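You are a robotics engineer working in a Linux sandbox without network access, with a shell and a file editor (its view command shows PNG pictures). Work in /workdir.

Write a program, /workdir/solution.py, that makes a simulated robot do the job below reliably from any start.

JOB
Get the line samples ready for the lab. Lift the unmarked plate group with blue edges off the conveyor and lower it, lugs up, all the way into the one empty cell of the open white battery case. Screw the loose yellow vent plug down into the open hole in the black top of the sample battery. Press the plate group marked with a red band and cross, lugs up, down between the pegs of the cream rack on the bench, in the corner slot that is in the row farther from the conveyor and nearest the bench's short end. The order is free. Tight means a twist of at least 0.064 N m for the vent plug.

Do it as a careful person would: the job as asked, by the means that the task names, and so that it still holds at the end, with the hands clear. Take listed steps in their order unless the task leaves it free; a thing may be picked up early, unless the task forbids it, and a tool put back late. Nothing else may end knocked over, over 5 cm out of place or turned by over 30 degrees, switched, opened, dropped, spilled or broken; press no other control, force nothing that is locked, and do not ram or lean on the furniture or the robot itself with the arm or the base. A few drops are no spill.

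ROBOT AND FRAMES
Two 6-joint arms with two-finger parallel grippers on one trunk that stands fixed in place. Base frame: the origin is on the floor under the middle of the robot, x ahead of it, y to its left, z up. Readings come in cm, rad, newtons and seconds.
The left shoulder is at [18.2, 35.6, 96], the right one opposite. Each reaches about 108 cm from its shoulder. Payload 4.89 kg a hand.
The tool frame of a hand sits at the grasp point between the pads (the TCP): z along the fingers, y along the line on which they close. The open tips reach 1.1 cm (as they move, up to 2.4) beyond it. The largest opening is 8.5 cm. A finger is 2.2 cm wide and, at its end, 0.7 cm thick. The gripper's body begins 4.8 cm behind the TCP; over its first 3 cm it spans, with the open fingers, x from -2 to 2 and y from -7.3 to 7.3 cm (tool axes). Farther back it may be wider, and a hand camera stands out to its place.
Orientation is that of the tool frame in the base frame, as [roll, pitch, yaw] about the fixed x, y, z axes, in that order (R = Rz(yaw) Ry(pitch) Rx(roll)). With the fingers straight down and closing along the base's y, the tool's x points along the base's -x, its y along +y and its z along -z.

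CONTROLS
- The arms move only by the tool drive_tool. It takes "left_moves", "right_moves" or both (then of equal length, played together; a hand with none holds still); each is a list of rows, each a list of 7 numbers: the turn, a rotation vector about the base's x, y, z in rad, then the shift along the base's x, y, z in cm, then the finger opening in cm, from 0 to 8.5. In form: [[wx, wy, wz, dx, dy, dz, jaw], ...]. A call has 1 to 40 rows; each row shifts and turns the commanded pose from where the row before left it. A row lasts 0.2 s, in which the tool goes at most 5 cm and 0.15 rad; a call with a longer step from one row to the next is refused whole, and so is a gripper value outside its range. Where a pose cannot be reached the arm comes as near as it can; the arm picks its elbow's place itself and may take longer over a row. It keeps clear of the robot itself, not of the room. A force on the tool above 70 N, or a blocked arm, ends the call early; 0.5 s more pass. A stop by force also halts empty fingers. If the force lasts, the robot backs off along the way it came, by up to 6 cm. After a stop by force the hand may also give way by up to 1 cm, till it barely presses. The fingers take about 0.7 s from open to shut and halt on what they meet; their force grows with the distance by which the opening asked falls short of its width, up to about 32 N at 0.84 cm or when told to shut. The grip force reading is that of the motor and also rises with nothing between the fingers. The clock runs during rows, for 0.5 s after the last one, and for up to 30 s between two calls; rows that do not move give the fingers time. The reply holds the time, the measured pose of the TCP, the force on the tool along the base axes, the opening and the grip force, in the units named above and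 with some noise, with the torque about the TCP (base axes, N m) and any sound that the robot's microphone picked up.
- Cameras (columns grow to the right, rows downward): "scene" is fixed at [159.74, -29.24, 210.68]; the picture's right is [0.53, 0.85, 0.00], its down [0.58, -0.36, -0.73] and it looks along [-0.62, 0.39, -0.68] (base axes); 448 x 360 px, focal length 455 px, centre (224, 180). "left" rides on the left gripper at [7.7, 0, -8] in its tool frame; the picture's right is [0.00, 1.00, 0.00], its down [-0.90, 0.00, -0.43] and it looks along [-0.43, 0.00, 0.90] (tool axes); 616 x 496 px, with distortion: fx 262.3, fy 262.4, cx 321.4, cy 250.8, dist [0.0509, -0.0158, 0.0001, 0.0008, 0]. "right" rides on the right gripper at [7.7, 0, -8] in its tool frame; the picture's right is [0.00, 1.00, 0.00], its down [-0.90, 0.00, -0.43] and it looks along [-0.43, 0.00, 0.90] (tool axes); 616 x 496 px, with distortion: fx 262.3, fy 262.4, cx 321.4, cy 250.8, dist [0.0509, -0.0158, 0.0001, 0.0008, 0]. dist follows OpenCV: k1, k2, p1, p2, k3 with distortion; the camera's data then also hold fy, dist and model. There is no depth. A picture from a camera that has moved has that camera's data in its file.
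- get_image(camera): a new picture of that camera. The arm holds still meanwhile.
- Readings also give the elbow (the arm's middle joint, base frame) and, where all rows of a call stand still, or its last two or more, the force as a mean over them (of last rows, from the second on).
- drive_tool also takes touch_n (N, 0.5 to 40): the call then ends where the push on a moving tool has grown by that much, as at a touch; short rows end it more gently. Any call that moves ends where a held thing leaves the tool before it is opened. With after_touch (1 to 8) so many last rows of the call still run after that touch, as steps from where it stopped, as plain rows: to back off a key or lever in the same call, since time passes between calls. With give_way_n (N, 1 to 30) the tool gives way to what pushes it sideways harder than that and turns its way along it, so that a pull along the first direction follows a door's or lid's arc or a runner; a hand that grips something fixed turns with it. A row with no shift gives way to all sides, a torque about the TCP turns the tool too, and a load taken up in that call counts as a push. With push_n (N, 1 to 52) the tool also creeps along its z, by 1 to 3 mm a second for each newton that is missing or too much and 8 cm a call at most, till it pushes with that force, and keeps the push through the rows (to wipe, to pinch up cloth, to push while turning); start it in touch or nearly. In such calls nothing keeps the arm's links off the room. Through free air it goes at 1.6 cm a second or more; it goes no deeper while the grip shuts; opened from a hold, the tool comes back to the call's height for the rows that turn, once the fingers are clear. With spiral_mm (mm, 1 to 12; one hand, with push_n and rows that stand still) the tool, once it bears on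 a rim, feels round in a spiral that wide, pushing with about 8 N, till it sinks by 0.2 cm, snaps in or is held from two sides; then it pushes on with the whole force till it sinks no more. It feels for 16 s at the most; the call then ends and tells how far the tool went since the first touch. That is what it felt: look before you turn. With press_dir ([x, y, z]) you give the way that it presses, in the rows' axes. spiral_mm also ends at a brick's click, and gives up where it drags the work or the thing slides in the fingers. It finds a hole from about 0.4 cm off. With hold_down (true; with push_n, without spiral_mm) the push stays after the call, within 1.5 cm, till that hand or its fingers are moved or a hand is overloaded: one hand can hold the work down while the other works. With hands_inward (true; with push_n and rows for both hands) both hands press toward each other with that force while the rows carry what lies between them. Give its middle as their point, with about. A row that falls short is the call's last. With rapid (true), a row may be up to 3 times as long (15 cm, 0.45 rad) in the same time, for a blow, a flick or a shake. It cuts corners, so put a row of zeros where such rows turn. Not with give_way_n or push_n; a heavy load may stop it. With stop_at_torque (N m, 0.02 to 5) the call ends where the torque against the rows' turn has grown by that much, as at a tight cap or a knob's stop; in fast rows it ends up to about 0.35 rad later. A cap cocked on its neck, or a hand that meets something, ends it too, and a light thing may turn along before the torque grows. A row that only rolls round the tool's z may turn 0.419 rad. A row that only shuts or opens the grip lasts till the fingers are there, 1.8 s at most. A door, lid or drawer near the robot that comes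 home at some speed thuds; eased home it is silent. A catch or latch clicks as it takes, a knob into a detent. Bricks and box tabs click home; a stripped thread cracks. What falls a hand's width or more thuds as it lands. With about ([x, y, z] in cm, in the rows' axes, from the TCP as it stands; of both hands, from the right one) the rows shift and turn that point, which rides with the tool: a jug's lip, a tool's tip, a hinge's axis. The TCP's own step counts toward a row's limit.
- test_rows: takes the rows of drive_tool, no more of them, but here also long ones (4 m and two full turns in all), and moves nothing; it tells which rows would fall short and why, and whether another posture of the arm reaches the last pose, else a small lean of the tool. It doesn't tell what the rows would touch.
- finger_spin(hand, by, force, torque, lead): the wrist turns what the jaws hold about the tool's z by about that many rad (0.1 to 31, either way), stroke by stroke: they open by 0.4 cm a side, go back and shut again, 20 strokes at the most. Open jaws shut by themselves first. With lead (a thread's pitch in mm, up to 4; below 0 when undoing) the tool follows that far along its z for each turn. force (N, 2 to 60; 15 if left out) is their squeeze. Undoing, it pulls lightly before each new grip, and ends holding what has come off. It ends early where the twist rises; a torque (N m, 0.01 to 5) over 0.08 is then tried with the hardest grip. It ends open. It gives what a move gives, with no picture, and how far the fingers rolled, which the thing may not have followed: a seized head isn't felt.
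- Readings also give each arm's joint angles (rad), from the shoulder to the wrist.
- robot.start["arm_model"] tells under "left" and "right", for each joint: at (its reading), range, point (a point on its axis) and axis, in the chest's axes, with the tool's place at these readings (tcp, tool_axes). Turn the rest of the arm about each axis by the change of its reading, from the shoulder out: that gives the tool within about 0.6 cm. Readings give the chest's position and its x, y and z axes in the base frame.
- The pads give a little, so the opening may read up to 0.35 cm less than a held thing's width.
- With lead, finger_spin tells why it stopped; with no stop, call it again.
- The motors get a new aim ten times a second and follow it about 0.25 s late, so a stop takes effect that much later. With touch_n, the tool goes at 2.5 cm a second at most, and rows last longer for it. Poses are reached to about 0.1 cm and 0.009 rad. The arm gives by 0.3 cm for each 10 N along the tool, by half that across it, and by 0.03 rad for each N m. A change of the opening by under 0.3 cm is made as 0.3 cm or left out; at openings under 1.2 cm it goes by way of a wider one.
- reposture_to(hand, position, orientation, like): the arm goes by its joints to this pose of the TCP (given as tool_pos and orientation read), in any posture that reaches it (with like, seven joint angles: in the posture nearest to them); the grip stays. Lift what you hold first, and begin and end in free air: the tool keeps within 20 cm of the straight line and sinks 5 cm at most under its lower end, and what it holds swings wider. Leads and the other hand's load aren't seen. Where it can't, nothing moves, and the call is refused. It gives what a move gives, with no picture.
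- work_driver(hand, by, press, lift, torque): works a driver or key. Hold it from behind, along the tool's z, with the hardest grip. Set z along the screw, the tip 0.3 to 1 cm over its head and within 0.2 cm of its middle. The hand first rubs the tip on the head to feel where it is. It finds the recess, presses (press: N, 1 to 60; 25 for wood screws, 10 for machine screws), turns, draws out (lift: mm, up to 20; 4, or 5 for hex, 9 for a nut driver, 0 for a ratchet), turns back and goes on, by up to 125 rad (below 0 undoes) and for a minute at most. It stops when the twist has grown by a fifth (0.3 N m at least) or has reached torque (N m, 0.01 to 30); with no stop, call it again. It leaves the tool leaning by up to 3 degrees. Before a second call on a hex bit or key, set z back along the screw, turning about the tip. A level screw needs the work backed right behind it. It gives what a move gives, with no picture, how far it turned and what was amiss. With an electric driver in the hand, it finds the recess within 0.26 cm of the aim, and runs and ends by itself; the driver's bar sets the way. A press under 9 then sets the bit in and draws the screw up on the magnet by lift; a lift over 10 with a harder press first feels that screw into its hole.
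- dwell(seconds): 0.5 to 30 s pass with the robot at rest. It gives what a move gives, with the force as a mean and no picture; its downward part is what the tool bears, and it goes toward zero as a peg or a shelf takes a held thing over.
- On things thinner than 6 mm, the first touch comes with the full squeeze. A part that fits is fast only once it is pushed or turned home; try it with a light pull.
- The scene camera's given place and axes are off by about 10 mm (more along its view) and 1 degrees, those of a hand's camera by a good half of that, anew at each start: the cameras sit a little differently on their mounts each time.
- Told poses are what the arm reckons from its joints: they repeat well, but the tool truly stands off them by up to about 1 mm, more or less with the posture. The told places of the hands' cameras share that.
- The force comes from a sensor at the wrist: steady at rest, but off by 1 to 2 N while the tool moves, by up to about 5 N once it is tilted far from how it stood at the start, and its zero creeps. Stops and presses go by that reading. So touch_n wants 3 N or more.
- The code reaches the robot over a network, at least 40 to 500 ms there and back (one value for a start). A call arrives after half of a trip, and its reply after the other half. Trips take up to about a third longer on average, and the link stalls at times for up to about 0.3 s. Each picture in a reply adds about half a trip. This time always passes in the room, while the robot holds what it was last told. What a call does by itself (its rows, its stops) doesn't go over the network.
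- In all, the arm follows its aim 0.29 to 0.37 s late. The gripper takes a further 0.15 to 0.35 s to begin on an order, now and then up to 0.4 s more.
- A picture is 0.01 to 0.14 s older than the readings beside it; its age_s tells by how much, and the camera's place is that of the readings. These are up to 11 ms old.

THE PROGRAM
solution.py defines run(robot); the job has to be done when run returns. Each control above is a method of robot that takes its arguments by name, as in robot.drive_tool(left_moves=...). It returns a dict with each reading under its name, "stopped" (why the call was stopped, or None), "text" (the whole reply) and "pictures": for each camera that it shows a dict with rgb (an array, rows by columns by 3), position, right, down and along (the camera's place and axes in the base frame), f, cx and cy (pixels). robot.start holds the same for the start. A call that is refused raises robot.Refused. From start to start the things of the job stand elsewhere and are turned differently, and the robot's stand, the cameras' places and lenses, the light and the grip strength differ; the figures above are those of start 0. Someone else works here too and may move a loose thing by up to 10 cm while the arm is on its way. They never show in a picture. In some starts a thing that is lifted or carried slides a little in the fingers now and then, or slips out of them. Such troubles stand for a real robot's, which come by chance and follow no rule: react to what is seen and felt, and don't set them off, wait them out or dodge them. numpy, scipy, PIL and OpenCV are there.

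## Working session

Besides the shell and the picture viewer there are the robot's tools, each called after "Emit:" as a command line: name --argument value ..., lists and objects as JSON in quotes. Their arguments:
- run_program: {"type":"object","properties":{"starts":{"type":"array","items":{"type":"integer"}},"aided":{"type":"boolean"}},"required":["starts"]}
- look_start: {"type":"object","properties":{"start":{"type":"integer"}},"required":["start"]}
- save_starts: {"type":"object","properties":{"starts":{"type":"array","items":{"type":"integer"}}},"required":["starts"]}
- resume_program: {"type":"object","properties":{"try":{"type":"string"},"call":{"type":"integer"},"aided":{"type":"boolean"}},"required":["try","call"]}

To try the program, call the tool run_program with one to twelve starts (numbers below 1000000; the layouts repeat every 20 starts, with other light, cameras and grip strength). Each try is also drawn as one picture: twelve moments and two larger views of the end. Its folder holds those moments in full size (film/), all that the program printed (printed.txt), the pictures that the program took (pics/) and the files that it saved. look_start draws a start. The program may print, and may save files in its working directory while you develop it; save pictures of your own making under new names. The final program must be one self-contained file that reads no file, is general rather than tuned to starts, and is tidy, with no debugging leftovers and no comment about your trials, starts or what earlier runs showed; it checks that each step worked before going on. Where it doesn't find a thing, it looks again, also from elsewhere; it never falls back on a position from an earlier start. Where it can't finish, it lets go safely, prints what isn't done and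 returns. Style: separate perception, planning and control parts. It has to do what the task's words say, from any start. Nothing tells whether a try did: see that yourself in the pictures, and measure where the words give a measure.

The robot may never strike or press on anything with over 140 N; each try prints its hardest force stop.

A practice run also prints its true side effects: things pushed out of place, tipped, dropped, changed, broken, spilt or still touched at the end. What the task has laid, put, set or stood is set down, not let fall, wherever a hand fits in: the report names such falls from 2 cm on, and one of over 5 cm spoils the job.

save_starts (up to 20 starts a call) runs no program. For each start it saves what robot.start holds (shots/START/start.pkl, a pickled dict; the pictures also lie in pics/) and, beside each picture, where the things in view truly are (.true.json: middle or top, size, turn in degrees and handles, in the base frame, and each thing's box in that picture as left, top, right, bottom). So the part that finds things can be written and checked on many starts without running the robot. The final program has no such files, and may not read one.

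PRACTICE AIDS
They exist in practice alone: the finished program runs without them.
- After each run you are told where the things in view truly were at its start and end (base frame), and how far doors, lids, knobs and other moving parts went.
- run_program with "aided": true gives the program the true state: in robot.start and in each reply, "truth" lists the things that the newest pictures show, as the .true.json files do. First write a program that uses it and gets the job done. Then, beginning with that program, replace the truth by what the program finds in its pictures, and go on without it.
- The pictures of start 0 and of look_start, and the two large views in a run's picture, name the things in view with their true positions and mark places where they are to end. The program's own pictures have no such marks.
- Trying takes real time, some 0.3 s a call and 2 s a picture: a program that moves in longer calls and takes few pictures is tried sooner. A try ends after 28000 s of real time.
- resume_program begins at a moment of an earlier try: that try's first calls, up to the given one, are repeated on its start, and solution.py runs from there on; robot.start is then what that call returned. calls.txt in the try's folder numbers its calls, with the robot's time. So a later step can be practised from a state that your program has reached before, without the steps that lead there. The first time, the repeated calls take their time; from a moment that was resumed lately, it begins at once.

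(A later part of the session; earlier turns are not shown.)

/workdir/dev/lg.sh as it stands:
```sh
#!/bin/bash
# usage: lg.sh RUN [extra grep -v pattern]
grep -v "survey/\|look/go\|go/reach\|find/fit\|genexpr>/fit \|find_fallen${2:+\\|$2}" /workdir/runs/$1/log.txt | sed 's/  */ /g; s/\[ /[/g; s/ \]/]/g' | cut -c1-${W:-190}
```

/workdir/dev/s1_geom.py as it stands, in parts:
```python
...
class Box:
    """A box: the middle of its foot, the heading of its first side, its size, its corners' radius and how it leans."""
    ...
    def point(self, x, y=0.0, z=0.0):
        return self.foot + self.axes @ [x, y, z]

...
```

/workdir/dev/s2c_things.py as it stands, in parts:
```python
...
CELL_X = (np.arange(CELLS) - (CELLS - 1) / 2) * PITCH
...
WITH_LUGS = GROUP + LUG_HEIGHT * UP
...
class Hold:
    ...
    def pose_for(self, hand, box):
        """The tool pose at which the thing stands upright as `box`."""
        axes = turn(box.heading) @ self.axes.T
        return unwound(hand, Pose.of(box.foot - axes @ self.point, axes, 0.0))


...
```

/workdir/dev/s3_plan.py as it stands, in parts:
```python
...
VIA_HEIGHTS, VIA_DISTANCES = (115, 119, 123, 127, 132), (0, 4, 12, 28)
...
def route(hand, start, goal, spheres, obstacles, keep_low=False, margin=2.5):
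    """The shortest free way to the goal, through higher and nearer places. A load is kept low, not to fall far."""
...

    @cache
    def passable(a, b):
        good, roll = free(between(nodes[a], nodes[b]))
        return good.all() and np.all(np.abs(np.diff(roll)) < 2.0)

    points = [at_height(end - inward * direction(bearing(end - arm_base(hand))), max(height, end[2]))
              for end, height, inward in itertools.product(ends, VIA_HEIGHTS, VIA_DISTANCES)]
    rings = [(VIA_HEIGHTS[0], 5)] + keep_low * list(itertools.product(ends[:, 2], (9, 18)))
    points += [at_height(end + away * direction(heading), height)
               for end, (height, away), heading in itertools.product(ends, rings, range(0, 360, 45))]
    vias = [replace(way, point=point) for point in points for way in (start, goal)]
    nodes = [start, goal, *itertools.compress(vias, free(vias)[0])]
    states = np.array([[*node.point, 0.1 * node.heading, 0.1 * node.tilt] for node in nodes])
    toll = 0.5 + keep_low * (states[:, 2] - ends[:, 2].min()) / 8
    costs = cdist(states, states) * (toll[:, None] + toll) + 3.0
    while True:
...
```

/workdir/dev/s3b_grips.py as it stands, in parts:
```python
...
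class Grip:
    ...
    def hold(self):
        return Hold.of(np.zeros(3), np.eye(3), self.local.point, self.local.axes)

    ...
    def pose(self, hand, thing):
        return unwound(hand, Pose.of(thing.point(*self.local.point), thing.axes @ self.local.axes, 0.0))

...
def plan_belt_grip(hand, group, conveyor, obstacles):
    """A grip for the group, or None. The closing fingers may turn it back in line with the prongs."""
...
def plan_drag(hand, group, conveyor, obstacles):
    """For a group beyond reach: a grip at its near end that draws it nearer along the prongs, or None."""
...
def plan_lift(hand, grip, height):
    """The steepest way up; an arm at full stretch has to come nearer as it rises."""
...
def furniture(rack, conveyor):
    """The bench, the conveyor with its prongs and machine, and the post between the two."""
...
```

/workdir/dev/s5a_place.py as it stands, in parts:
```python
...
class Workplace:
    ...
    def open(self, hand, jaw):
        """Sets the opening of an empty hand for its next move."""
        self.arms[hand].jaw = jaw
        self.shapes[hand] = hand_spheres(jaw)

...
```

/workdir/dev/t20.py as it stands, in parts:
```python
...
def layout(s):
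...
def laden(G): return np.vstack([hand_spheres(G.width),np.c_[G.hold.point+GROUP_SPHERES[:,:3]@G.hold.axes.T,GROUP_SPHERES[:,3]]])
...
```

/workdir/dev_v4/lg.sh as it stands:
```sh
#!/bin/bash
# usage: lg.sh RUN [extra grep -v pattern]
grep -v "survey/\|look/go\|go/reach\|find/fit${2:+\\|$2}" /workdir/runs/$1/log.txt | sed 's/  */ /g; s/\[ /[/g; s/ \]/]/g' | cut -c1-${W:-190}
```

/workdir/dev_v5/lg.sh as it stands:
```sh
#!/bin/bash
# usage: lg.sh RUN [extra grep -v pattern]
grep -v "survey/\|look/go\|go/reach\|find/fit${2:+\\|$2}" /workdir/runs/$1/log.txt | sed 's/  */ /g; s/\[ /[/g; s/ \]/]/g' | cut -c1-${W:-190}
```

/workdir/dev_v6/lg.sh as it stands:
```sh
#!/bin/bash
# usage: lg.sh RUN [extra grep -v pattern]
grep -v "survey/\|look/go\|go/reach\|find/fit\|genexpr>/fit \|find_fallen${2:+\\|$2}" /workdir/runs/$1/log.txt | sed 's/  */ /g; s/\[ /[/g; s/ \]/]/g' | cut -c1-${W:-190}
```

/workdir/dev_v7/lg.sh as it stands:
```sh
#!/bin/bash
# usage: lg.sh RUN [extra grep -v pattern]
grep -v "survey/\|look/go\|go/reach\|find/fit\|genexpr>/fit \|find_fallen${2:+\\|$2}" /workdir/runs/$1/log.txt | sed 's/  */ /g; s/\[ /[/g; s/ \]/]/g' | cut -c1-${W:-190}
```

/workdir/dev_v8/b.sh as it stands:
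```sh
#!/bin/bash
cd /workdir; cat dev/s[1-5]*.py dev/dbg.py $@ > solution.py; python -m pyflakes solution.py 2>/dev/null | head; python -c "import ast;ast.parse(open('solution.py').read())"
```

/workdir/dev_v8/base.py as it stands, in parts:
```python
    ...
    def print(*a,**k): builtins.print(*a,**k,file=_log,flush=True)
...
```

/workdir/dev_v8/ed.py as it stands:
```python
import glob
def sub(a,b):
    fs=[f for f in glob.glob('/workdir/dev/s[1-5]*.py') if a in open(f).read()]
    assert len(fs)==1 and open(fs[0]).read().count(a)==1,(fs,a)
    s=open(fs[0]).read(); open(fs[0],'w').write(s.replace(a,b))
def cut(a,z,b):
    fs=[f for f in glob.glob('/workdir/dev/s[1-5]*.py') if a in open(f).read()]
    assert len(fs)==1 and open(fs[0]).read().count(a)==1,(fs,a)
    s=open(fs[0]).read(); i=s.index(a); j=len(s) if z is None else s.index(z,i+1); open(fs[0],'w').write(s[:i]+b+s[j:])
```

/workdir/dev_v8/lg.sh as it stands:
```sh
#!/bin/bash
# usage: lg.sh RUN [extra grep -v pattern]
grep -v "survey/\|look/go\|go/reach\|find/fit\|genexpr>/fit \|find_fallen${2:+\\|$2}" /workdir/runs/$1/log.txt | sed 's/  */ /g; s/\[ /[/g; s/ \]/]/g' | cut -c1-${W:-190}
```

```bash
cd /workdir; W=200 dev/lg.sh 041_start148 "screw/\|fit_held" | cut -c1-210
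```

```text
 fit refit/fit [12, 13] [65.71 -20.62 90.] 2.4 pitch -0.0 moved [-0. -0.02 0.] 0.53/0.36/402 
 fit refit/fit [20, 21] [55.18 -13.15 91.35] 45.0 pitch 57.3 moved [-0. 0.14 -0.02] 0.78/0.78/48 
 fit confirm/fit [22] [55.16 -12.84 91.35] 45.0 pitch 57.3 moved [0. 0.22 0.22] 0.76/0.76/24 
#50 237 r take/meets/shift [55.75 -11.77 92.79] -90/35.1 F [-0.5 1.7 0.3] T [-0.2 -0.02 0.05] g 4.68 0.1 {'touch_n': 6} 
#51 240 r shift/take/grip [55.75 -11.76 92.8] -90/35.1 F [-0.6 1.7 0.4] T [-0.18 -0.01 0.06] g 3.05 30.4 
#52 242 r shift/lift/move [55.72 -11.76 97.91] -90/35.0 F [-0.6 2.3 -1.] T [-0.35 -0.03 0.06] g 3.05 30.9 
#55 250 r shift/meets/shift [50.42 -7.54 93.09] -90/35.1 F [-0.3 1.9 -0.3] T [-0.26 0.01 0.04] g 0.0 24.6 {'touch_n': 4.0} stopped in row 17 (right hand): the held thing left the tool; the commanded p
PRINT Trying to screw the vent plug into the sample battery: the right hand stopped in row 17 (right hand): the held thing left the tool; the commanded pose is now the measured one.
#56 251 r recover/grip [50.41 -7.54 93.07] -90/35.1 F [-0.7 1.9 0.1] T [-0.22 -0.03 0.07] g 0.0 25.2 
#57 254 r let_go/let_go/grip [50.41 -7.54 93.07] -90/35.1 F [-0.6 1.6 0.] T [-0.2 -0.01 0.06] g 3.67 0.1 
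#58 256 r recover/move [50.38 -7.55 100.13] -90/35.0 F [-0.3 2. -0.5] T [-0.29 0.01 0.01] g 3.67 0.0 
 fit refit/fit [28, 29] [65.71 -20.6 90.] 2.4 pitch -0.0 moved [0. 0.02 0.] 0.54/0.40/368 
 fit refit/fit [30, 31] [51.5 -4.55 91.19] -180.0 pitch -57.3 moved [0.14 -0.04 0.17] 0.81/0.81/48 
 fit confirm/fit [32] [51.53 -4.44 91.01] -180.0 pitch -57.3 moved [-0.18 0.11 -0.02] 0.90/0.90/24 
#80 310 r take/meets/shift [50.16 -4.47 92.97] 172/-14.7 F [-0.3 0.9 0.2] T [-0.13 -0.05 -0.03] g 4.68 0.1 {'touch_n': 6} 
#81 312 r shift/take/grip [50.12 -4.41 92.98] 172/-14.7 F [0.2 0.7 -0.6] T [-0.1 -0.01 -0.03] g 2.63 30.8 
#82 314 r shift/lift/move [50.25 -4.37 97.08] 172/-14.9 F [0.1 1. -0.5] T [-0.13 -0.01 -0.05] g 2.63 31.4 
#84 322 r shift/meets/shift [43.8 -2.28 92.96] 180/32.7 F [-0.8 0.6 1.3] T [-0.09 -0.13 0.04] g 2.63 30.7 {'touch_n': 4.0} TOUCH
#85 324 r shift/meets/shift [43.8 -2.28 92.96] 180/32.7 F [-0.5 0.2 2.] T [-0.05 -0.05 0.] g 2.63 30.7 {'touch_n': 4.0} TOUCH
#86 326 r let_go/let_go/grip [43.8 -2.28 92.96] 180/32.7 F [-0.5 0.4 0.8] T [-0.08 -0.09 0.02] g 3.67 0.1 
#87 328 r let_go/back_off/move [43.79 -2.29 97.93] 180/32.7 F [-0.9 1. 0.] T [-0.17 -0.07 0.06] g 3.67 0.2 
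 fit refit/fit [38, 39] [44.28 -2.37 90.] 0.0 pitch -0.0 moved [-0.02 -0.02 0.] 0.89/0.89/48 
 fit confirm/fit [40] [44.33 -2.46 90.] 0.0 pitch -0.0 moved [0.04 -0.09 0.] 0.93/0.93/24 
#105 372 r take/meets/shift [44.29 -2.36 92.6] 96/0.3 F [0. 0.4 0.5] T [-0.06 0. 0.] g 4.76 0.1 {'touch_n': 6} 
#106 374 r bring/take/grip [44.28 -2.36 92.61] 96/0.3 F [-0.2 0.5 0.5] T [-0.08 -0.04 -0.01] g 2.69 31.2 
#107 379 r bring/lift/move [44.25 -2.39 113.44] 96/-0.4 F [-0.5 0.5 -0.4] T [-0.1 -0.05 -0.02] g 2.69 30.7 
 fit confirm/fit [41] [65.26 -20.6 90.] 2.2 pitch -0.0 moved [-0.45 0.02 0.] 0.44/0.26/62 
#110 384 r bring/reach/move [54.27 -18.84 111.82] 61/0.5 F [-0.3 1. -0.2] T [-0.16 -0.05 0.01] g 2.63 30.8 
#111 386 r bring/meets/shift [54.22 -18.87 110.94] 61/0.4 F [0.2 0.8 0.6] T [-0.15 0.02 -0.01] g 2.63 30.9 {'touch_n': 4} TOUCH
#112 388 r bring/meets/shift [54.22 -18.87 110.94] 61/0.4 F [0.1 0. 0.7] T [-0.09 0.05 0.] g 2.63 31.0 {'touch_n': 4} TOUCH
#114 394 r work/screw [54.19 -18.77 110.87] -9/0.1 F [-3.9 -0.2 -1.8] T [-0.13 0.02 0.01] g 2.63 30.4 
#116 401 r work/screw [54.26 -18.76 110.58] 61/0.2 F [0.6 0. 0.] T [0. 0.08 0.] g 3.67 0.2 
#118 409 r work/screw [54.28 -18.8 110.5] -9/0.2 F [-0.3 1. -2.] T [-0.14 -0.03 0.01] g 2.69 30.6 
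#120 417 r work/screw [54.28 -18.78 110.41] 60/0.2 F [0.1 1. 0.2] T [-0.15 0.01 -0.01] g 3.67 0.1 
#122 424 r work/screw [54.26 -18.79 110.37] -9/0.2 F [-0.1 0.5 -0.5] T [-0.1 0. 0.01] g 2.69 30.0 
#124 431 r work/screw [54.25 -18.78 110.38] 61/0.2 F [-0.3 0.8 0.1] T [-0.13 -0.05 -0.01] g 3.67 0.1 
#126 439 r work/screw [54.28 -18.79 110.34] -9/0.2 F [-0.3 0.4 -0.4] T [-0.15 0.01 0.42] g 2.63 29.4 
#128 446 r work/screw [54.28 -18.77 110.37] 60/0.3 F [0.1 1. -0.4] T [-0.15 0.01 0.] g 3.67 0.0 
#130 454 r work/screw [54.31 -18.8 110.37] -9/0.3 F [-0.2 -0.1 -0.3] T [-0.08 -0.07 0.51] g 2.69 29.5 
#132 458 r let_go/let_go/grip [54.31 -18.8 110.37] -10/0.4 F [-0.4 0.5 -0.5] T [-0.08 -0.07 -0.01] g 3.67 0.2 
#133 460 r let_go/back_off/move [54.28 -18.78 114.4] -10/0.4 F [-0.4 0.1 -1.] T [-0.02 -0.06 -0.02] g 3.67 0.1 
 fit refit/fit [42, 43] [65.73 -20.62 90.] 2.5 pitch -0.0 moved [0.02 -0.02 0.] 0.62/0.38/366 
 fit refit/fit [44, 45] [90.85 4.97 90.] 45.4 pitch -0.0 moved [0.04 0.08 0.] 0.54/0.39/273 
 fit refit/fit [46, 47] [35.12 3.88 90.] 45.1 pitch -0.0 moved [0.04 0.04 0.] 0.73/0.70/312 
 fit confirm/fit [48] [35.09 3.84 90.] 44.9 pitch -0.0 moved [-0.04 -0. 0.] 0.54/0.47/136 
#148 488 r take/meets/shift [35.28 4.1 101.02] 45/20.3 F [-0.2 0.4 -0.5] T [-0.04 -0.05 -0.02] g 7.0 0.1 {'touch_n': 6} 
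#149 491 r work/take/grip [35.25 4.14 101.01] 45/20.2 F [0.3 2.1 0.2] T [0.29 -0.51 0.01] g 3.92 30.7 
#150 492 r work/lift/move [35.38 4.01 104.96] 45/20.1 F [-0.1 -0.2 -13.5] T [0.1 -0.12 -0.02] g 3.92 30.5 
PRINT Trying to press the red-marked plate group into the rack: the right hand stopped in row 6 (right hand): the held thing left the tool; the commanded pose is now the measured one.
#154 501 r recover/grip [59.32 -2.82 110.6] 45/20.4 F [0.3 -0.6 -0.8] T [0.11 -0.02 0.02] g 0.0 23.7 
#155 504 r recover/let_go/grip [59.32 -2.82 110.6] 45/20.4 F [0. -0.7 -0.8] T [0.12 -0.06 0.01] g 7.08 0.1 
#156 506 r recover/move [59.3 -2.83 117.56] 45/20.3 F [0.1 0.6 -0.7] T [-0.05 -0.03 -0.04] g 7.08 0.0 
 fit refit/fit [54, 55] [53.68 -6.17 89.83] 45.8 pitch 0.2 moved [-0.04 0. 0.12] 0.74/0.64/277 
 fit confirm/fit [56] [53.76 -6.08 89.86] 45.8 pitch -0.5 moved [0.12 -0. 0.03] 0.71/0.67/136 
#173 562 r take/meets/shift [53.69 -6.12 100.86] 46/14.8 F [0.3 0. -0.2] T [0.01 0.03 -0.01] g 7.08 0.2 {'touch_n': 6} 
#174 564 r work/take/grip [53.64 -6.11 100.89] 46/14.8 F [-2.1 -1.6 -0.4] T [0.35 -0.24 0.03] g 3.89 30.3 
#175 566 r work/lift/move [53.74 -6.17 104.72] 46/14.8 F [0.1 0.5 -13.3] T [-0.03 -0.01 -0.03] g 3.89 30.4 
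#179 573 r press_in/reach/move [75.64 5.66 109.44] 45/14.9 F [0.1 0.5 -12.4] T [-0.06 -0.01 -0.02] g 3.89 30.2 
#180 575 r press_in/reach/move [75.54 5.53 109.33] 45/14.3 F [0.6 1.2 -12.6] T [-0.14 0.04 -0.03] g 3.89 30.3 
#181 579 r work/press_in/shift [75.56 5.5 101.71] 45/14.7 F [-0.1 -1.1 7.3] T [-0.43 0.71 0.] g 3.84 30.8 {'touch_n': 20} 
#183 584 r work/let_go/grip [75.55 5.46 101.73] 45/14.6 F [-0.1 0.4 -0.9] T [-0.04 -0.04 -0.03] g 6.05 0.1 
#184 586 r let_go/back_off/move [75.52 5.6 108.71] 45/14.6 F [-0.1 -0.1 -0.7] T [0.03 -0.04 -0.02] g 6.05 0.0 
 fit check [59, 60] [75.64 5.47 90.54] 45.4 pitch -0.0 moved [-0.08 -0.08 -0.26] 0.68/0.48/294 
 fit refit/fit [61, 62] [61.31 20.16 90.] 45.0 pitch -0.0 moved [-0.02 0.02 0.] 0.88/0.77/522 
 fit refit/fit [63, 64] [100.56 61.16 92.] 44.8 pitch -0.0 moved [-0.02 0.02 0.] 0.84/0.82/306 
 fit confirm/fit [65] [100.54 61.15 92.] 44.8 pitch -0.0 moved [-0.02 -0. 0.] 0.81/0.76/83 
#200 616 l take/meets/shift [99.83 60.4 104.66] 45/49.9 F [-1.5 1.1 -0.2] T [-0.1 -0.19 -0.21] g 7.03 0.1 {'touch_n': 6} 
#201 619 l work/take/grip [99.79 60.44 104.7] 45/49.8 F [-2.9 2.1 -0.1] T [-0.2 -0.21 -0.27] g 3.89 30.5 
#202 622 l work/lift/move [99.78 60.38 116.93] 45/50.3 F [-1.7 1.6 -0.5] T [-0.11 -0.22 -0.25] g 0.0 24.6 stopped in row 14 (left hand): the held thing left the tool; the commanded pose is now the hea
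PRINT Trying to lower the blue-edged plate group into the case: the left hand stopped in row 14 (left hand): the held thing left the tool; the commanded pose is now the measured one.
#203 624 l recover/recover/grip [99.79 60.39 116.91] 45/50.3 F [-1.5 1.2 -0.4] T [-0.1 -0.19 -0.22] g 0.0 25.2 
#204 627 l recover/let_go/grip [99.79 60.39 116.91] 45/50.3 F [-1.4 1.1 -0.6] T [-0.07 -0.21 -0.21] g 6.97 0.1 
#205 629 l recover/recover/move [99.29 59.87 123.89] 45/50.3 F [-2.1 1.4 -0.1] T [-0.13 -0.24 -0.29] g 6.97 0.1 
 fit refit/fit [71, 72] [61.31 20.16 90.] 45.0 pitch -0.0 moved [0. 0. 0.] 0.88/0.74/517 
 fit refit/fit [73, 74] [100.36 61.07 92.12] 43.0 pitch -0.0 moved [-0.04 -0.04 0.13] 0.86/0.85/301 
 fit confirm/fit [75] [100.39 61.16 92.01] 43.2 pitch -0.5 moved [0.08 0.04 -0.1] 0.86/0.84/76 
#226 685 l take/meets/shift [99.5 60.35 104.79] 43/50.0 F [-2. 1.5 0.3] T [-0.17 -0.19 -0.26] g 6.97 0.0 {'touch_n': 6} 
#227 687 l work/take/grip [99.49 60.44 104.79] 43/50.1 F [-1.9 0.8 -0.1] T [-0.01 -0.17 -0.08] g 3.84 31.0 
#228 689 l work/lift/move [99.49 60.34 109.55] 43/50.1 F [-2. 1.2 -0.2] T [-0.11 -0.23 -0.23] g 0.0 24.5 stopped in row 6 (left hand): the held thing left the tool; the commanded pose is now the 
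PRINT Trying to lower the blue-edged plate group into the case: the left hand stopped in row 6 (left hand): the held thing left the tool; the commanded pose is now the measured one.
#229 691 l recover/recover/grip [99.5 60.34 109.55] 43/50.0 F [-1.9 1.5 -0.4] T [-0.12 -0.23 -0.26] g 0.0 25.3 
#230 694 l recover/let_go/grip [99.5 60.33 109.56] 43/50.0 F [-2. 1.3 -0.6] T [-0.08 -0.26 -0.23] g 7.0 0.1 
#231 696 l recover/recover/move [99.54 60.37 116.52] 43/50.0 F [-1.5 1.4 -0.6] T [-0.09 -0.21 -0.23] g 7.03 0.2 
 fit refit/fit [81, 82] [61.28 20.16 90.] 45.0 pitch -0.0 moved [-0.02 0.02 0.] 0.89/0.78/542 
 fit refit/fit [83, 84] [100.14 60.75 92.11] 43.6 pitch 0.0 moved [-0. -0. 0.12] 0.85/0.84/303 
 fit confirm/fit [85] [100.29 60.83 92.05] 43.2 pitch -0.7 moved [0.17 -0.05 -0.07] 0.83/0.80/83 
#252 753 l take/meets/shift [99.32 60.02 104.67] 44/49.9 F [-1.3 1.5 0.2] T [-0.17 -0.14 -0.19] g 7.0 0.0 {'touch_n': 6} 
#253 756 l work/take/grip [99.29 60.05 104.67] 44/49.9 F [-2.2 2. 0.2] T [-0.13 -0.29 -0.18] g 3.89 30.0 
#254 758 l work/lift/move [99.35 60.04 109.95] 43/50.2 F [-1.3 1.2 -0.7] T [-0.09 -0.21 -0.2] g 0.0 25.2 stopped in row 6 (left hand): the held thing left the tool; the commanded pose is now the 
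PRINT Trying to lower the blue-edged plate group into the case: the left hand stopped in row 6 (left hand): the held thing left the tool; the commanded pose is now the measured one.
#255 759 l recover/recover/grip [99.35 60.04 109.93] 43/50.2 F [-1.2 1.3 -1.1] T [-0.06 -0.23 -0.2] g 0.0 24.8 
#256 762 l recover/let_go/grip [99.35 60.04 109.93] 43/50.2 F [-1.3 1.2 -0.9] T [-0.08 -0.22 -0.19] g 6.97 0.0 
#257 764 l recover/recover/move [99.39 60.05 116.88] 43/50.1 F [-1.7 1. -0.8] T [-0.04 -0.25 -0.2] g 6.97 0.1 
 fit refit/fit [91, 92] [61.28 20.16 90.] 45.0 pitch -0.0 moved [0. 0. 0.] 0.88/0.74/518 
 fit refit/fit [93, 94] [99.96 60.54 92.1] 44.1 pitch 0.0 moved [-0. 0. 0.13] 0.85/0.84/305 
 fit confirm/fit [95] [99.99 60.69 92.03] 44.1 pitch -0.7 moved [0.12 0.08 -0.07] 0.84/0.81/76 
#278 818 l take/meets/shift [99.18 59.81 104.79] 44/50.2 F [-1.8 1. 0.5] T [-0.14 -0.17 -0.2] g 6.97 0.1 {'touch_n': 6} 
#279 821 l work/take/grip [99.16 59.83 104.8] 44/50.2 F [-3.9 2.1 1.8] T [-0.09 -0.12 -0.19] g 3.84 30.4 
#280 826 l work/lift/move [99.31 59.69 122.76] 44/50.0 F [-1.7 0.9 -12.7] T [-0.15 -0.16 -0.21] g 3.84 30.1 
```

View /workdir/runs/041_start148/film.png

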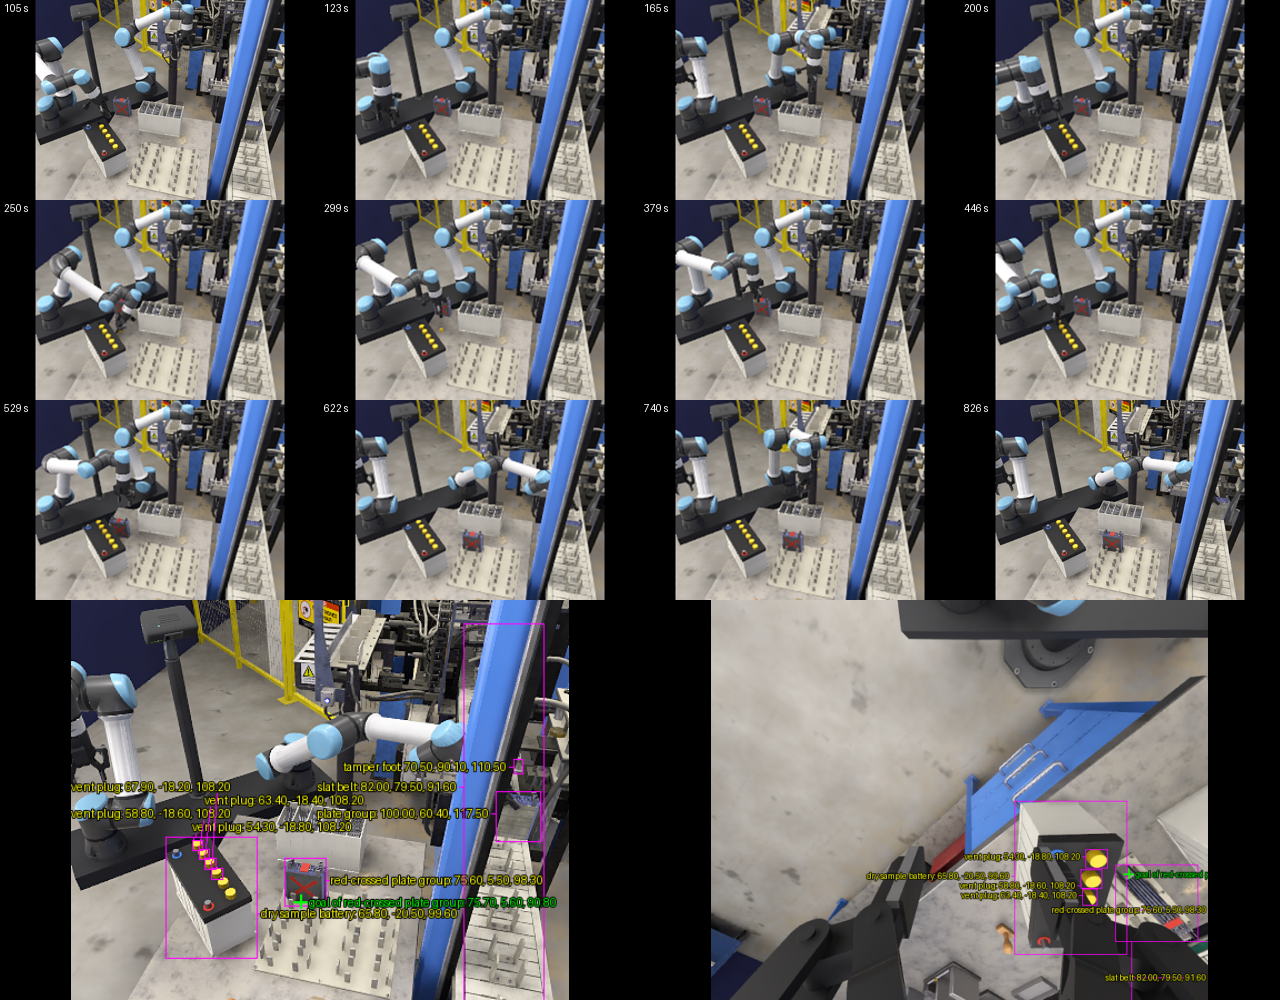

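```bash
cd /workdir; python - <<'E'
exec(open('/workdir/dev/ed.py').read())
sub('''    rings = [(VIA_HEIGHTS[0], 5)] + keep_low''','''    rings = [(max(VIA_HEIGHTS[0], ends[:, 2].min()), 5)] + keep_low''')
E
cat > dev/t48.py <<'E'
exec(open('dev/t20.py').read().split("if __name__")[0])
for s in range(20):
    L=layout(s); F=furniture(L['rack'],L['blue']); t=time.time(); g=L['blue']
    while (m:=plan_belt_grip('left',g,L['blue'],F+[L['case']])) is None:
        g=plan_drag('left',g,L['blue'],F+[L['case']]).target
    G=m.grip; a=plan_lift('left',G.pose('left',m.thing),18)[-1]
    cell=Box(L['case'].point(CELL_X[3],0,20),-45,WITH_LUGS); b=G.hold.pose_for('left',cell)
    w=route('left',a,b,laden(G),F+[L['case'],L['rack']],True)
    print(s,a.point,b.point,[(*p.point.round().astype(int).tolist(),int(p.heading)) for p in w[:-1]],'%.1f'%(time.time()-t))
E
python dev/t48.py; dev/b.sh; cat dev/s[1-5]*.py > /tmp/c.py; python dev/lint.py /tmp/c.py
```

```text
0 [100.46  54.16 122.76] [ 69.46  23.05 122.76] [] 0.0
1 [ 99.47  46.07 122.7 ] [ 70.63  16.98 122.7 ] [] 0.0
2 [ 99.47  46.07 122.7 ] [ 75.43  16.88 122.7 ] [] 0.0
3 [ 99.62  60.42 122.7 ] [ 63.53  24.08 122.7 ] [] 0.0
4 [ 99.47  46.17 122.7 ] [ 69.13  23.18 122.7 ] [] 0.0
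5 [ 99.47  46.07 122.7 ] [ 76.13  22.58 122.7 ] [] 0.0
6 [ 99.86  53.56 122.7 ] [ 66.73  20.18 122.7 ] [] 0.0
7 [ 98.38  37.98 122.7 ] [ 78.63  13.68 122.7 ] [] 0.1
8 [ 99.62  60.42 122.7 ] [ 62.13  22.68 122.7 ] [] 0.0
9 [ 98.38  37.98 122.7 ] [ 73.73  12.98 122.7 ] [] 0.1
10 [ 99.47  46.07 122.7 ] [ 70.43  21.88 122.7 ] [] 0.0
11 [ 99.47  46.07 122.7 ] [ 70.73  17.08 122.7 ] [] 0.0
12 [ 98.38  37.98 122.7 ] [ 73.23  12.58 122.7 ] [] 0.1
13 [ 99.86  53.56 122.7 ] [ 67.13  20.58 122.7 ] [] 0.0
14 [ 99.47  46.07 122.7 ] [ 70.63  17.08 122.7 ] [] 0.0
15 [ 99.47  46.07 122.7 ] [ 69.23  15.68 122.7 ] [] 0.0
16 [ 99.47  46.07 122.7 ] [ 75.53  21.88 122.7 ] [] 0.0
17 [ 99.86  53.56 122.7 ] [ 71.53  20.88 122.7 ] [] 0.0
18 [ 98.38  37.98 122.7 ] [ 78.93  18.28 122.7 ] [] 0.1
19 [ 99.86  53.56 122.7 ] [ 66.93  25.48 122.7 ] [] 0.0
undefined set()
2105 lines; over 120: 0 over 130: 0 max 120
```

Emit:
run_program --starts '[160,161,162,163,164,165,166,167,168,169,170,171]'

```text
start 160: the program ran to its end; ended at 329 s after 144 calls; force stops 0; side effects: none; picture: runs/042_start160/film.png
truly, at the start (base frame, cm): plate group middle [107.5, 61.2, 99.5], turned 45.0 degrees; dry sample battery middle [80.9, -18.7, 99.6], turned 54.0 degrees; red-crossed plate group middle [42.5, 4.3, 97.5], turned 45.0 degrees; fourth rack slot top [82.7, 5.6, 90.8], turned 45.0 degrees; vent plug middle [70.4, -13.8, 108.2], turned 54.0 degrees; vent plug middle [74.1, -16.5, 108.2], turned 54.0 degrees; white plate group middle [60.7, 12.6, 97.9], turned 135.0 degrees; vent plug middle [62.9, 2.1, 90.8], turned 45.0 degrees; white plate group middle [63.9, 15.8, 97.9], turned 135.0 degrees; vent plug middle [77.8, -19.1, 108.2], turned 54.0 degrees
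truly, at the end (base frame, cm): plate group middle [70.1, 22.2, 97.9], turned -45.0 degrees; dry sample battery middle [80.9, -18.7, 99.6], turned 54.0 degrees; red-crossed plate group middle [82.6, 5.7, 98.3], turned 45.0 degrees; fourth rack slot top [82.7, 5.6, 90.8], turned 45.0 degrees
truly, parts that move: top bench drawer slides from 0 (shut) to 380 (open) mm: 0 at the start, 0 to 0 on the way, 0 at the end; slat belt slides from 0 (shut) to 520 (open) mm: -0 at the start, -0 to -0 on the way, -0 at the end; tamper foot slides from 0 (shut) to 28 (open) mm: -0 at the start, -0 to -0 on the way, -0 at the end
The job is done.

start 161: the program ran to its end; ended at 338 s after 131 calls; force stops 0; side effects: none; picture: runs/042_start161/film.png
truly, at the start (base frame, cm): plate group middle [107.5, 54.1, 99.5], turned 45.0 degrees; dry sample battery middle [70.9, -23.1, 99.6], turned 89.0 degrees; red-crossed plate group middle [43.6, -1.7, 97.5], turned 45.0 degrees; fourth rack slot top [82.7, -1.4, 90.8], turned 45.0 degrees; vent plug middle [59.5, -25.1, 108.2], turned 89.0 degrees; vent plug middle [64.1, -25.2, 108.2], turned 89.0 degrees; vent plug middle [68.6, -25.3, 108.2], turned 89.0 degrees; vent plug middle [73.2, -25.4, 108.2], turned 89.0 degrees
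truly, at the end (base frame, cm): plate group middle [71.2, 16.1, 97.9], turned -45.0 degrees; dry sample battery middle [70.9, -23.2, 99.6], turned 89.0 degrees; red-crossed plate group middle [82.7, -1.4, 98.3], turned 45.0 degrees; fourth rack slot top [82.7, -1.4, 90.8], turned 45.0 degrees; vent plug middle [59.5, -25.1, 108.2], turned 89.0 degrees; vent plug middle [64.0, -25.2, 108.2], turned 89.0 degrees; vent plug middle [68.6, -25.3, 108.2], turned 89.0 degrees; vent plug middle [73.1, -25.4, 108.2], turned 89.0 degrees
truly, parts that move: tamper foot slides from 0 (shut) to 28 (open) mm: -0 at the start, -0 to -0 on the way, -0 at the end; slat belt slides from 0 (shut) to 520 (open) mm: -0 at the start, -0 to -0 on the way, -0 at the end; top bench drawer slides from 0 (shut) to 380 (open) mm: 0 at the start, 0 to 0 on the way, 0 at the end
The job is done.

start 162: the program ran to its end; ended at 355 s after 146 calls; force stops 0; side effects: none; picture: runs/042_start162/film.png
truly, at the start (base frame, cm): plate group middle [107.5, 54.2, 99.5], turned 45.0 degrees; dry sample battery middle [93.0, -37.3, 99.6], turned -142.0 degrees; red-crossed plate group middle [48.4, -1.8, 97.5], turned 45.0 degrees; fourth rack slot top [82.7, -1.4, 90.8], turned 45.0 degrees; vent plug middle [62.9, -4.9, 90.8], turned 45.0 degrees; white plate group middle [66.6, 6.5, 97.9], turned 135.0 degrees; white plate group middle [69.8, 9.7, 97.9], turned 135.0 degrees
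truly, at the end (base frame, cm): plate group middle [76.2, 16.2, 97.9], turned -45.0 degrees; dry sample battery middle [93.0, -37.3, 99.6], turned -142.0 degrees; red-crossed plate group middle [82.7, -1.6, 98.3], turned 45.0 degrees; fourth rack slot top [82.7, -1.4, 90.8], turned 45.0 degrees
truly, parts that move: tamper foot slides from 0 (shut) to 28 (open) mm: -0 at the start, -0 to -0 on the way, -0 at the end; slat belt slides from 0 (shut) to 520 (open) mm: -0 at the start, -0 to -0 on the way, -0 at the end; top bench drawer slides from 0 (shut) to 380 (open) mm: 0 at the start, 0 to 0 on the way, 0 at the end
The job is done.

start 163: the program ran to its end; ended at 316 s after 144 calls; force stops 0; side effects: none; picture: runs/042_start163/film.png
truly, at the start (base frame, cm): plate group middle [100.4, 61.2, 99.5], turned 45.0 degrees; dry sample battery middle [70.5, -19.2, 99.6], turned -105.0 degrees; red-crossed plate group middle [36.5, 5.4, 97.5], turned 45.0 degrees; fourth rack slot top [75.7, 5.6, 90.8], turned 45.0 degrees; vent plug middle [64.5, -15.3, 108.2], turned -105.0 degrees; vent plug middle [68.9, -16.5, 108.2], turned -105.0 degrees; vent plug middle [73.3, -17.7, 108.2], turned -105.0 degrees; vent plug middle [77.7, -18.9, 108.2], turned -105.0 degrees; vent plug middle [55.9, 2.1, 90.8], turned 45.0 degrees; white plate group middle [54.7, 13.6, 97.9], turned 135.0 degrees; vent plug middle [82.0, -20.1, 108.2], turned -105.0 degrees; white plate group middle [57.9, 16.8, 97.9], turned 135.0 degrees
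truly, at the end (base frame, cm): plate group middle [64.3, 23.4, 97.9], turned -45.0 degrees; dry sample battery middle [70.5, -19.2, 99.6], turned -105.0 degrees; red-crossed plate group middle [75.6, 5.6, 98.3], turned 45.0 degrees; fourth rack slot top [75.7, 5.6, 90.8], turned 45.0 degrees; vent plug middle [60.1, -14.0, 108.2], turned 75.0 degrees; vent plug middle [64.5, -15.3, 108.2], turned -105.0 degrees; vent plug middle [68.9, -16.5, 108.2], turned -105.0 degrees
truly, parts that move: top bench drawer slides from 0 (shut) to 380 (open) mm: 0 at the start, 0 to 0 on the way, 0 at the end; slat belt slides from 0 (shut) to 520 (open) mm: -0 at the start, -0 to -0 on the way, -0 at the end
The job is done.

start 164: the program ran to its end; ended at 381 s after 155 calls; force stops 0; side effects: none; picture: runs/042_start164/film.png
truly, at the start (base frame, cm): plate group middle [107.5, 54.1, 99.5], turned 45.0 degrees; dry sample battery middle [81.3, -21.9, 99.6], turned 44.0 degrees; red-crossed plate group middle [42.1, 4.5, 97.5], turned 45.0 degrees; fourth rack slot top [82.7, -1.4, 90.8], turned 45.0 degrees; vent plug middle [71.8, -15.3, 108.2], turned 44.0 degrees; vent plug middle [75.0, -18.6, 108.2], turned 44.0 degrees
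truly, at the end (base frame, cm): plate group middle [69.8, 22.4, 97.9], turned -45.0 degrees; dry sample battery middle [81.3, -21.9, 99.6], turned 44.0 degrees; red-crossed plate group middle [82.6, -1.5, 98.3], turned -135.0 degrees; fourth rack slot top [82.7, -1.4, 90.8], turned 45.0 degrees
truly, parts that move: tamper foot slides from 0 (shut) to 28 (open) mm: -0 at the start, -0 to -0 on the way, -0 at the end; slat belt slides from 0 (shut) to 520 (open) mm: -0 at the start, -0 to -0 on the way, 0 at the end; top bench drawer slides from 0 (shut) to 380 (open) mm: 0 at the start, 0 to 0 on the way, 0 at the end
The job is done.

start 165: the program ran to its end; ended at 498 s after 200 calls; force stops 0; side effects: none; picture: runs/042_start165/film.png
truly, at the start (base frame, cm): plate group middle [107.5, 54.1, 99.5], turned 45.0 degrees; dry sample battery middle [94.6, -35.5, 99.6], turned 54.0 degrees; red-crossed plate group middle [49.1, 3.9, 97.5], turned 45.0 degrees; fourth rack slot top [82.7, -1.4, 90.8], turned 45.0 degrees
truly, at the end (base frame, cm): plate group middle [76.8, 21.8, 97.9], turned -45.0 degrees; dry sample battery middle [94.6, -35.5, 99.6], turned 54.0 degrees; red-crossed plate group middle [82.6, -1.6, 98.3], turned 46.0 degrees; fourth rack slot top [82.7, -1.4, 90.8], turned 45.0 degrees
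truly, parts that move: tamper foot slides from 0 (shut) to 28 (open) mm: -0 at the start, -0 to -0 on the way, -0 at the end; slat belt slides from 0 (shut) to 520 (open) mm: -0 at the start, -0 to -0 on the way, -0 at the end; gauge jaw slides from 27 (shut) to 0 (open) mm: 0 at the start, 0 to 0 on the way, 0 at the end
Trying to press the red-marked plate group into the rack: the right hand fell 0.9 cm short of its aim.
The job is done.

start 166: the program ran to its end; ended at 342 s after 143 calls; force stops 0; side effects: none; picture: runs/042_start166/film.png
truly, at the start (base frame, cm): plate group middle [104.0, 57.7, 99.5], turned 45.0 degrees; dry sample battery middle [81.0, -21.7, 99.6], turned -134.0 degrees; red-crossed plate group middle [39.7, 1.5, 97.5], turned 45.0 degrees; fourth rack slot top [79.2, 2.1, 90.8], turned 45.0 degrees; vent plug middle [77.7, -15.3, 108.2], turned -134.0 degrees; white plate group middle [57.9, 9.8, 97.9], turned 135.0 degrees; vent plug middle [59.4, -1.4, 90.8], turned 45.0 degrees; vent plug middle [80.9, -18.5, 108.2], turned -134.0 degrees; white plate group middle [61.1, 13.0, 97.9], turned 135.0 degrees; vent plug middle [84.2, -21.7, 108.2], turned -134.0 degrees; white plate group middle [64.3, 16.2, 97.9], turned 135.0 degrees
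truly, at the end (base frame, cm): plate group middle [67.4, 19.5, 97.9], turned -45.0 degrees; dry sample battery middle [81.0, -21.6, 99.6], turned -134.0 degrees; red-crossed plate group middle [79.1, 2.0, 98.3], turned 45.0 degrees; fourth rack slot top [79.2, 2.1, 90.8], turned 45.0 degrees
truly, parts that move: tamper foot slides from 0 (shut) to 28 (open) mm: -0 at the start, -0 to -0 on the way, -0 at the end; slat belt slides from 0 (shut) to 520 (open) mm: -0 at the start, -0 to -0 on the way, -0 at the end
The job is done.

start 167: the program ran to its end; ended at 338 s after 155 calls; force stops 0; side effects: none; picture: runs/042_start167/film.png
truly, at the start (base frame, cm): plate group middle [111.0, 50.6, 99.5], turned 45.0 degrees; dry sample battery middle [89.9, -45.8, 99.6], turned -140.0 degrees; red-crossed plate group middle [51.6, -5.0, 97.5], turned 45.0 degrees; fourth rack slot top [86.3, -5.0, 90.8], turned 45.0 degrees
truly, at the end (base frame, cm): plate group middle [79.4, 13.1, 97.9], turned -45.0 degrees; dry sample battery middle [89.9, -45.8, 99.6], turned -140.0 degrees; red-crossed plate group middle [86.1, -5.0, 98.3], turned 45.0 degrees; fourth rack slot top [86.3, -5.0, 90.8], turned 45.0 degrees
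truly, parts that move: tamper foot slides from 0 (shut) to 28 (open) mm: -0 at the start, -0 to -0 on the way, -0 at the end; slat belt slides from 0 (shut) to 520 (open) mm: -0 at the start, -0 to -0 on the way, -0 at the end; top bench drawer slides from 0 (shut) to 380 (open) mm: 0 at the start, 0 to 0 on the way, 0 at the end
The job is done.

start 168: the program ran to its end; ended at 406 s after 181 calls; force stops 0; side effects: none; picture: runs/042_start168/film.png
truly, at the start (base frame, cm): plate group middle [100.4, 61.2, 99.5], turned 45.0 degrees; dry sample battery middle [65.8, -20.5, 99.6], turned -88.0 degrees; red-crossed plate group middle [35.1, 4.0, 97.5], turned 45.0 degrees; fourth rack slot top [75.7, 5.6, 90.8], turned 45.0 degrees; vent plug middle [58.8, -18.6, 108.2], turned -88.0 degrees; vent plug middle [63.4, -18.4, 108.2], turned -88.0 degrees; vent plug middle [67.9, -18.2, 108.2], turned -88.0 degrees; vent plug middle [72.5, -18.0, 108.2], turned -88.0 degrees; white plate group middle [53.2, 12.2, 97.9], turned 135.0 degrees
truly, at the end (base frame, cm): plate group middle [62.7, 21.8, 97.9], turned -45.0 degrees; dry sample battery middle [65.8, -20.5, 99.6], turned -88.0 degrees; red-crossed plate group middle [75.5, 5.6, 98.3], turned 45.0 degrees; fourth rack slot top [75.7, 5.6, 90.8], turned 45.0 degrees; vent plug middle [54.3, -18.8, 108.2], turned 80.0 degrees; vent plug middle [58.8, -18.6, 108.2], turned -88.0 degrees; vent plug middle [63.4, -18.4, 108.2], turned -88.0 degrees; vent plug middle [67.9, -18.2, 108.2], turned -88.0 degrees
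truly, parts that move: top bench drawer slides from 0 (shut) to 380 (open) mm: 0 at the start, 0 to 0 on the way, 0 at the end; slat belt slides from 0 (shut) to 520 (open) mm: -0 at the start, -0 to -0 on the way, -0 at the end; tamper foot slides from 0 (shut) to 28 (open) mm: -0 at the start, -0 to -0 on the way, -0 at the end
Trying to lower the blue-edged plate group into the case: the left hand stopped in row 6 (left hand): the held thing left the tool; the commanded pose is now the measured one.
Trying to lower the blue-edged plate group into the case: the blue-edged plate group does not show where it stood.
The job is done.

start 169: the program ran to its end; ended at 422 s after 159 calls; force stops 0; side effects: none; picture: runs/042_start169/film.png
truly, at the start (base frame, cm): plate group middle [111.0, 50.6, 99.5], turned 45.0 degrees; dry sample battery middle [76.9, -25.9, 99.6], turned 54.0 degrees; red-crossed plate group middle [46.7, -5.7, 97.5], turned 45.0 degrees; fourth rack slot top [86.3, -5.0, 90.8], turned 45.0 degrees; vent plug middle [66.4, -21.0, 108.2], turned 54.0 degrees; vent plug middle [70.1, -23.7, 108.2], turned 54.0 degrees
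truly, at the end (base frame, cm): plate group middle [74.3, 12.2, 97.9], turned -45.0 degrees; dry sample battery middle [76.9, -25.9, 99.6], turned 54.0 degrees; red-crossed plate group middle [86.1, -5.0, 98.3], turned 45.0 degrees; fourth rack slot top [86.3, -5.0, 90.8], turned 45.0 degrees; vent plug middle [66.4, -21.1, 108.2], turned 54.0 degrees; vent plug middle [70.1, -23.7, 108.2], turned 54.0 degrees; vent plug middle [73.8, -26.4, 108.2], turned 54.0 degrees
truly, parts that move: tamper foot slides from 0 (shut) to 28 (open) mm: -0 at the start, -0 to -0 on the way, -0 at the end; slat belt slides from 0 (shut) to 520 (open) mm: -0 at the start, -0 to -0 on the way, 0 at the end; top bench drawer slides from 0 (shut) to 380 (open) mm: 0 at the start, 0 to 0 on the way, 0 at the end
The job is done.

start 170: the program ran to its end; ended at 352 s after 146 calls; force stops 0; side effects: none; picture: runs/042_start170/film.png
truly, at the start (base frame, cm): plate group middle [107.5, 54.1, 99.5], turned 45.0 degrees; dry sample battery middle [69.6, -28.7, 99.6], turned -126.0 degrees; red-crossed plate group middle [43.4, 3.2, 97.5], turned 45.0 degrees; fourth rack slot top [82.7, -1.4, 90.8], turned 45.0 degrees; vent plug middle [65.4, -22.9, 108.2], turned -126.0 degrees; vent plug middle [69.1, -25.5, 108.2], turned -126.0 degrees; vent plug middle [72.8, -28.2, 108.2], turned -126.0 degrees
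truly, at the end (base frame, cm): plate group middle [71.1, 21.1, 97.9], turned -45.0 degrees; dry sample battery middle [69.7, -28.7, 99.6], turned -126.0 degrees; red-crossed plate group middle [82.6, -1.4, 98.3], turned 45.0 degrees; fourth rack slot top [82.7, -1.4, 90.8], turned 45.0 degrees; vent plug middle [61.7, -20.3, 108.2], turned 77.0 degrees; vent plug middle [65.4, -22.9, 108.2], turned -126.0 degrees; vent plug middle [69.1, -25.5, 108.2], turned -126.0 degrees; vent plug middle [72.8, -28.2, 108.2], turned -126.0 degrees; vent plug middle [76.5, -30.8, 108.2], turned -126.0 degrees
truly, parts that move: tamper foot slides from 0 (shut) to 28 (open) mm: -0 at the start, -0 to -0 on the way, -0 at the end; slat belt slides from 0 (shut) to 520 (open) mm: -0 at the start, -0 to -0 on the way, -0 at the end; top bench drawer slides from 0 (shut) to 380 (open) mm: 0 at the start, 0 to 0 on the way, 0 at the end
The job is done.

start 171: the program ran to its end; ended at 353 s after 144 calls; force stops 0; side effects: none; picture: runs/042_start171/film.png
truly, at the start (base frame, cm): plate group middle [107.5, 54.1, 99.5], turned 45.0 degrees; dry sample battery middle [82.9, -34.9, 99.6], turned -136.0 degrees; red-crossed plate group middle [43.7, -1.6, 97.5], turned 45.0 degrees; fourth rack slot top [82.7, -1.4, 90.8], turned 45.0 degrees; tamper foot middle [77.6, 83.0, 110.5], slid to -0.0 (shut 0.0, open 2.8)
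truly, at the end (base frame, cm): plate group middle [71.3, 16.3, 97.9], turned -45.0 degrees; dry sample battery middle [83.0, -34.9, 99.6], turned -136.0 degrees; red-crossed plate group middle [82.6, -1.6, 98.3], turned 45.0 degrees; fourth rack slot top [82.7, -1.4, 90.8], turned 45.0 degrees
truly, parts that move: tamper foot slides from 0 (shut) to 28 (open) mm: -0 at the start, -0 to -0 on the way, -0 at the end; slat belt slides from 0 (shut) to 520 (open) mm: -0 at the start, -0 to -0 on the way, -0 at the end; top bench drawer slides from 0 (shut) to 380 (open) mm: 0 at the start, 0 to 0 on the way, 0 at the end
The job is done.
```

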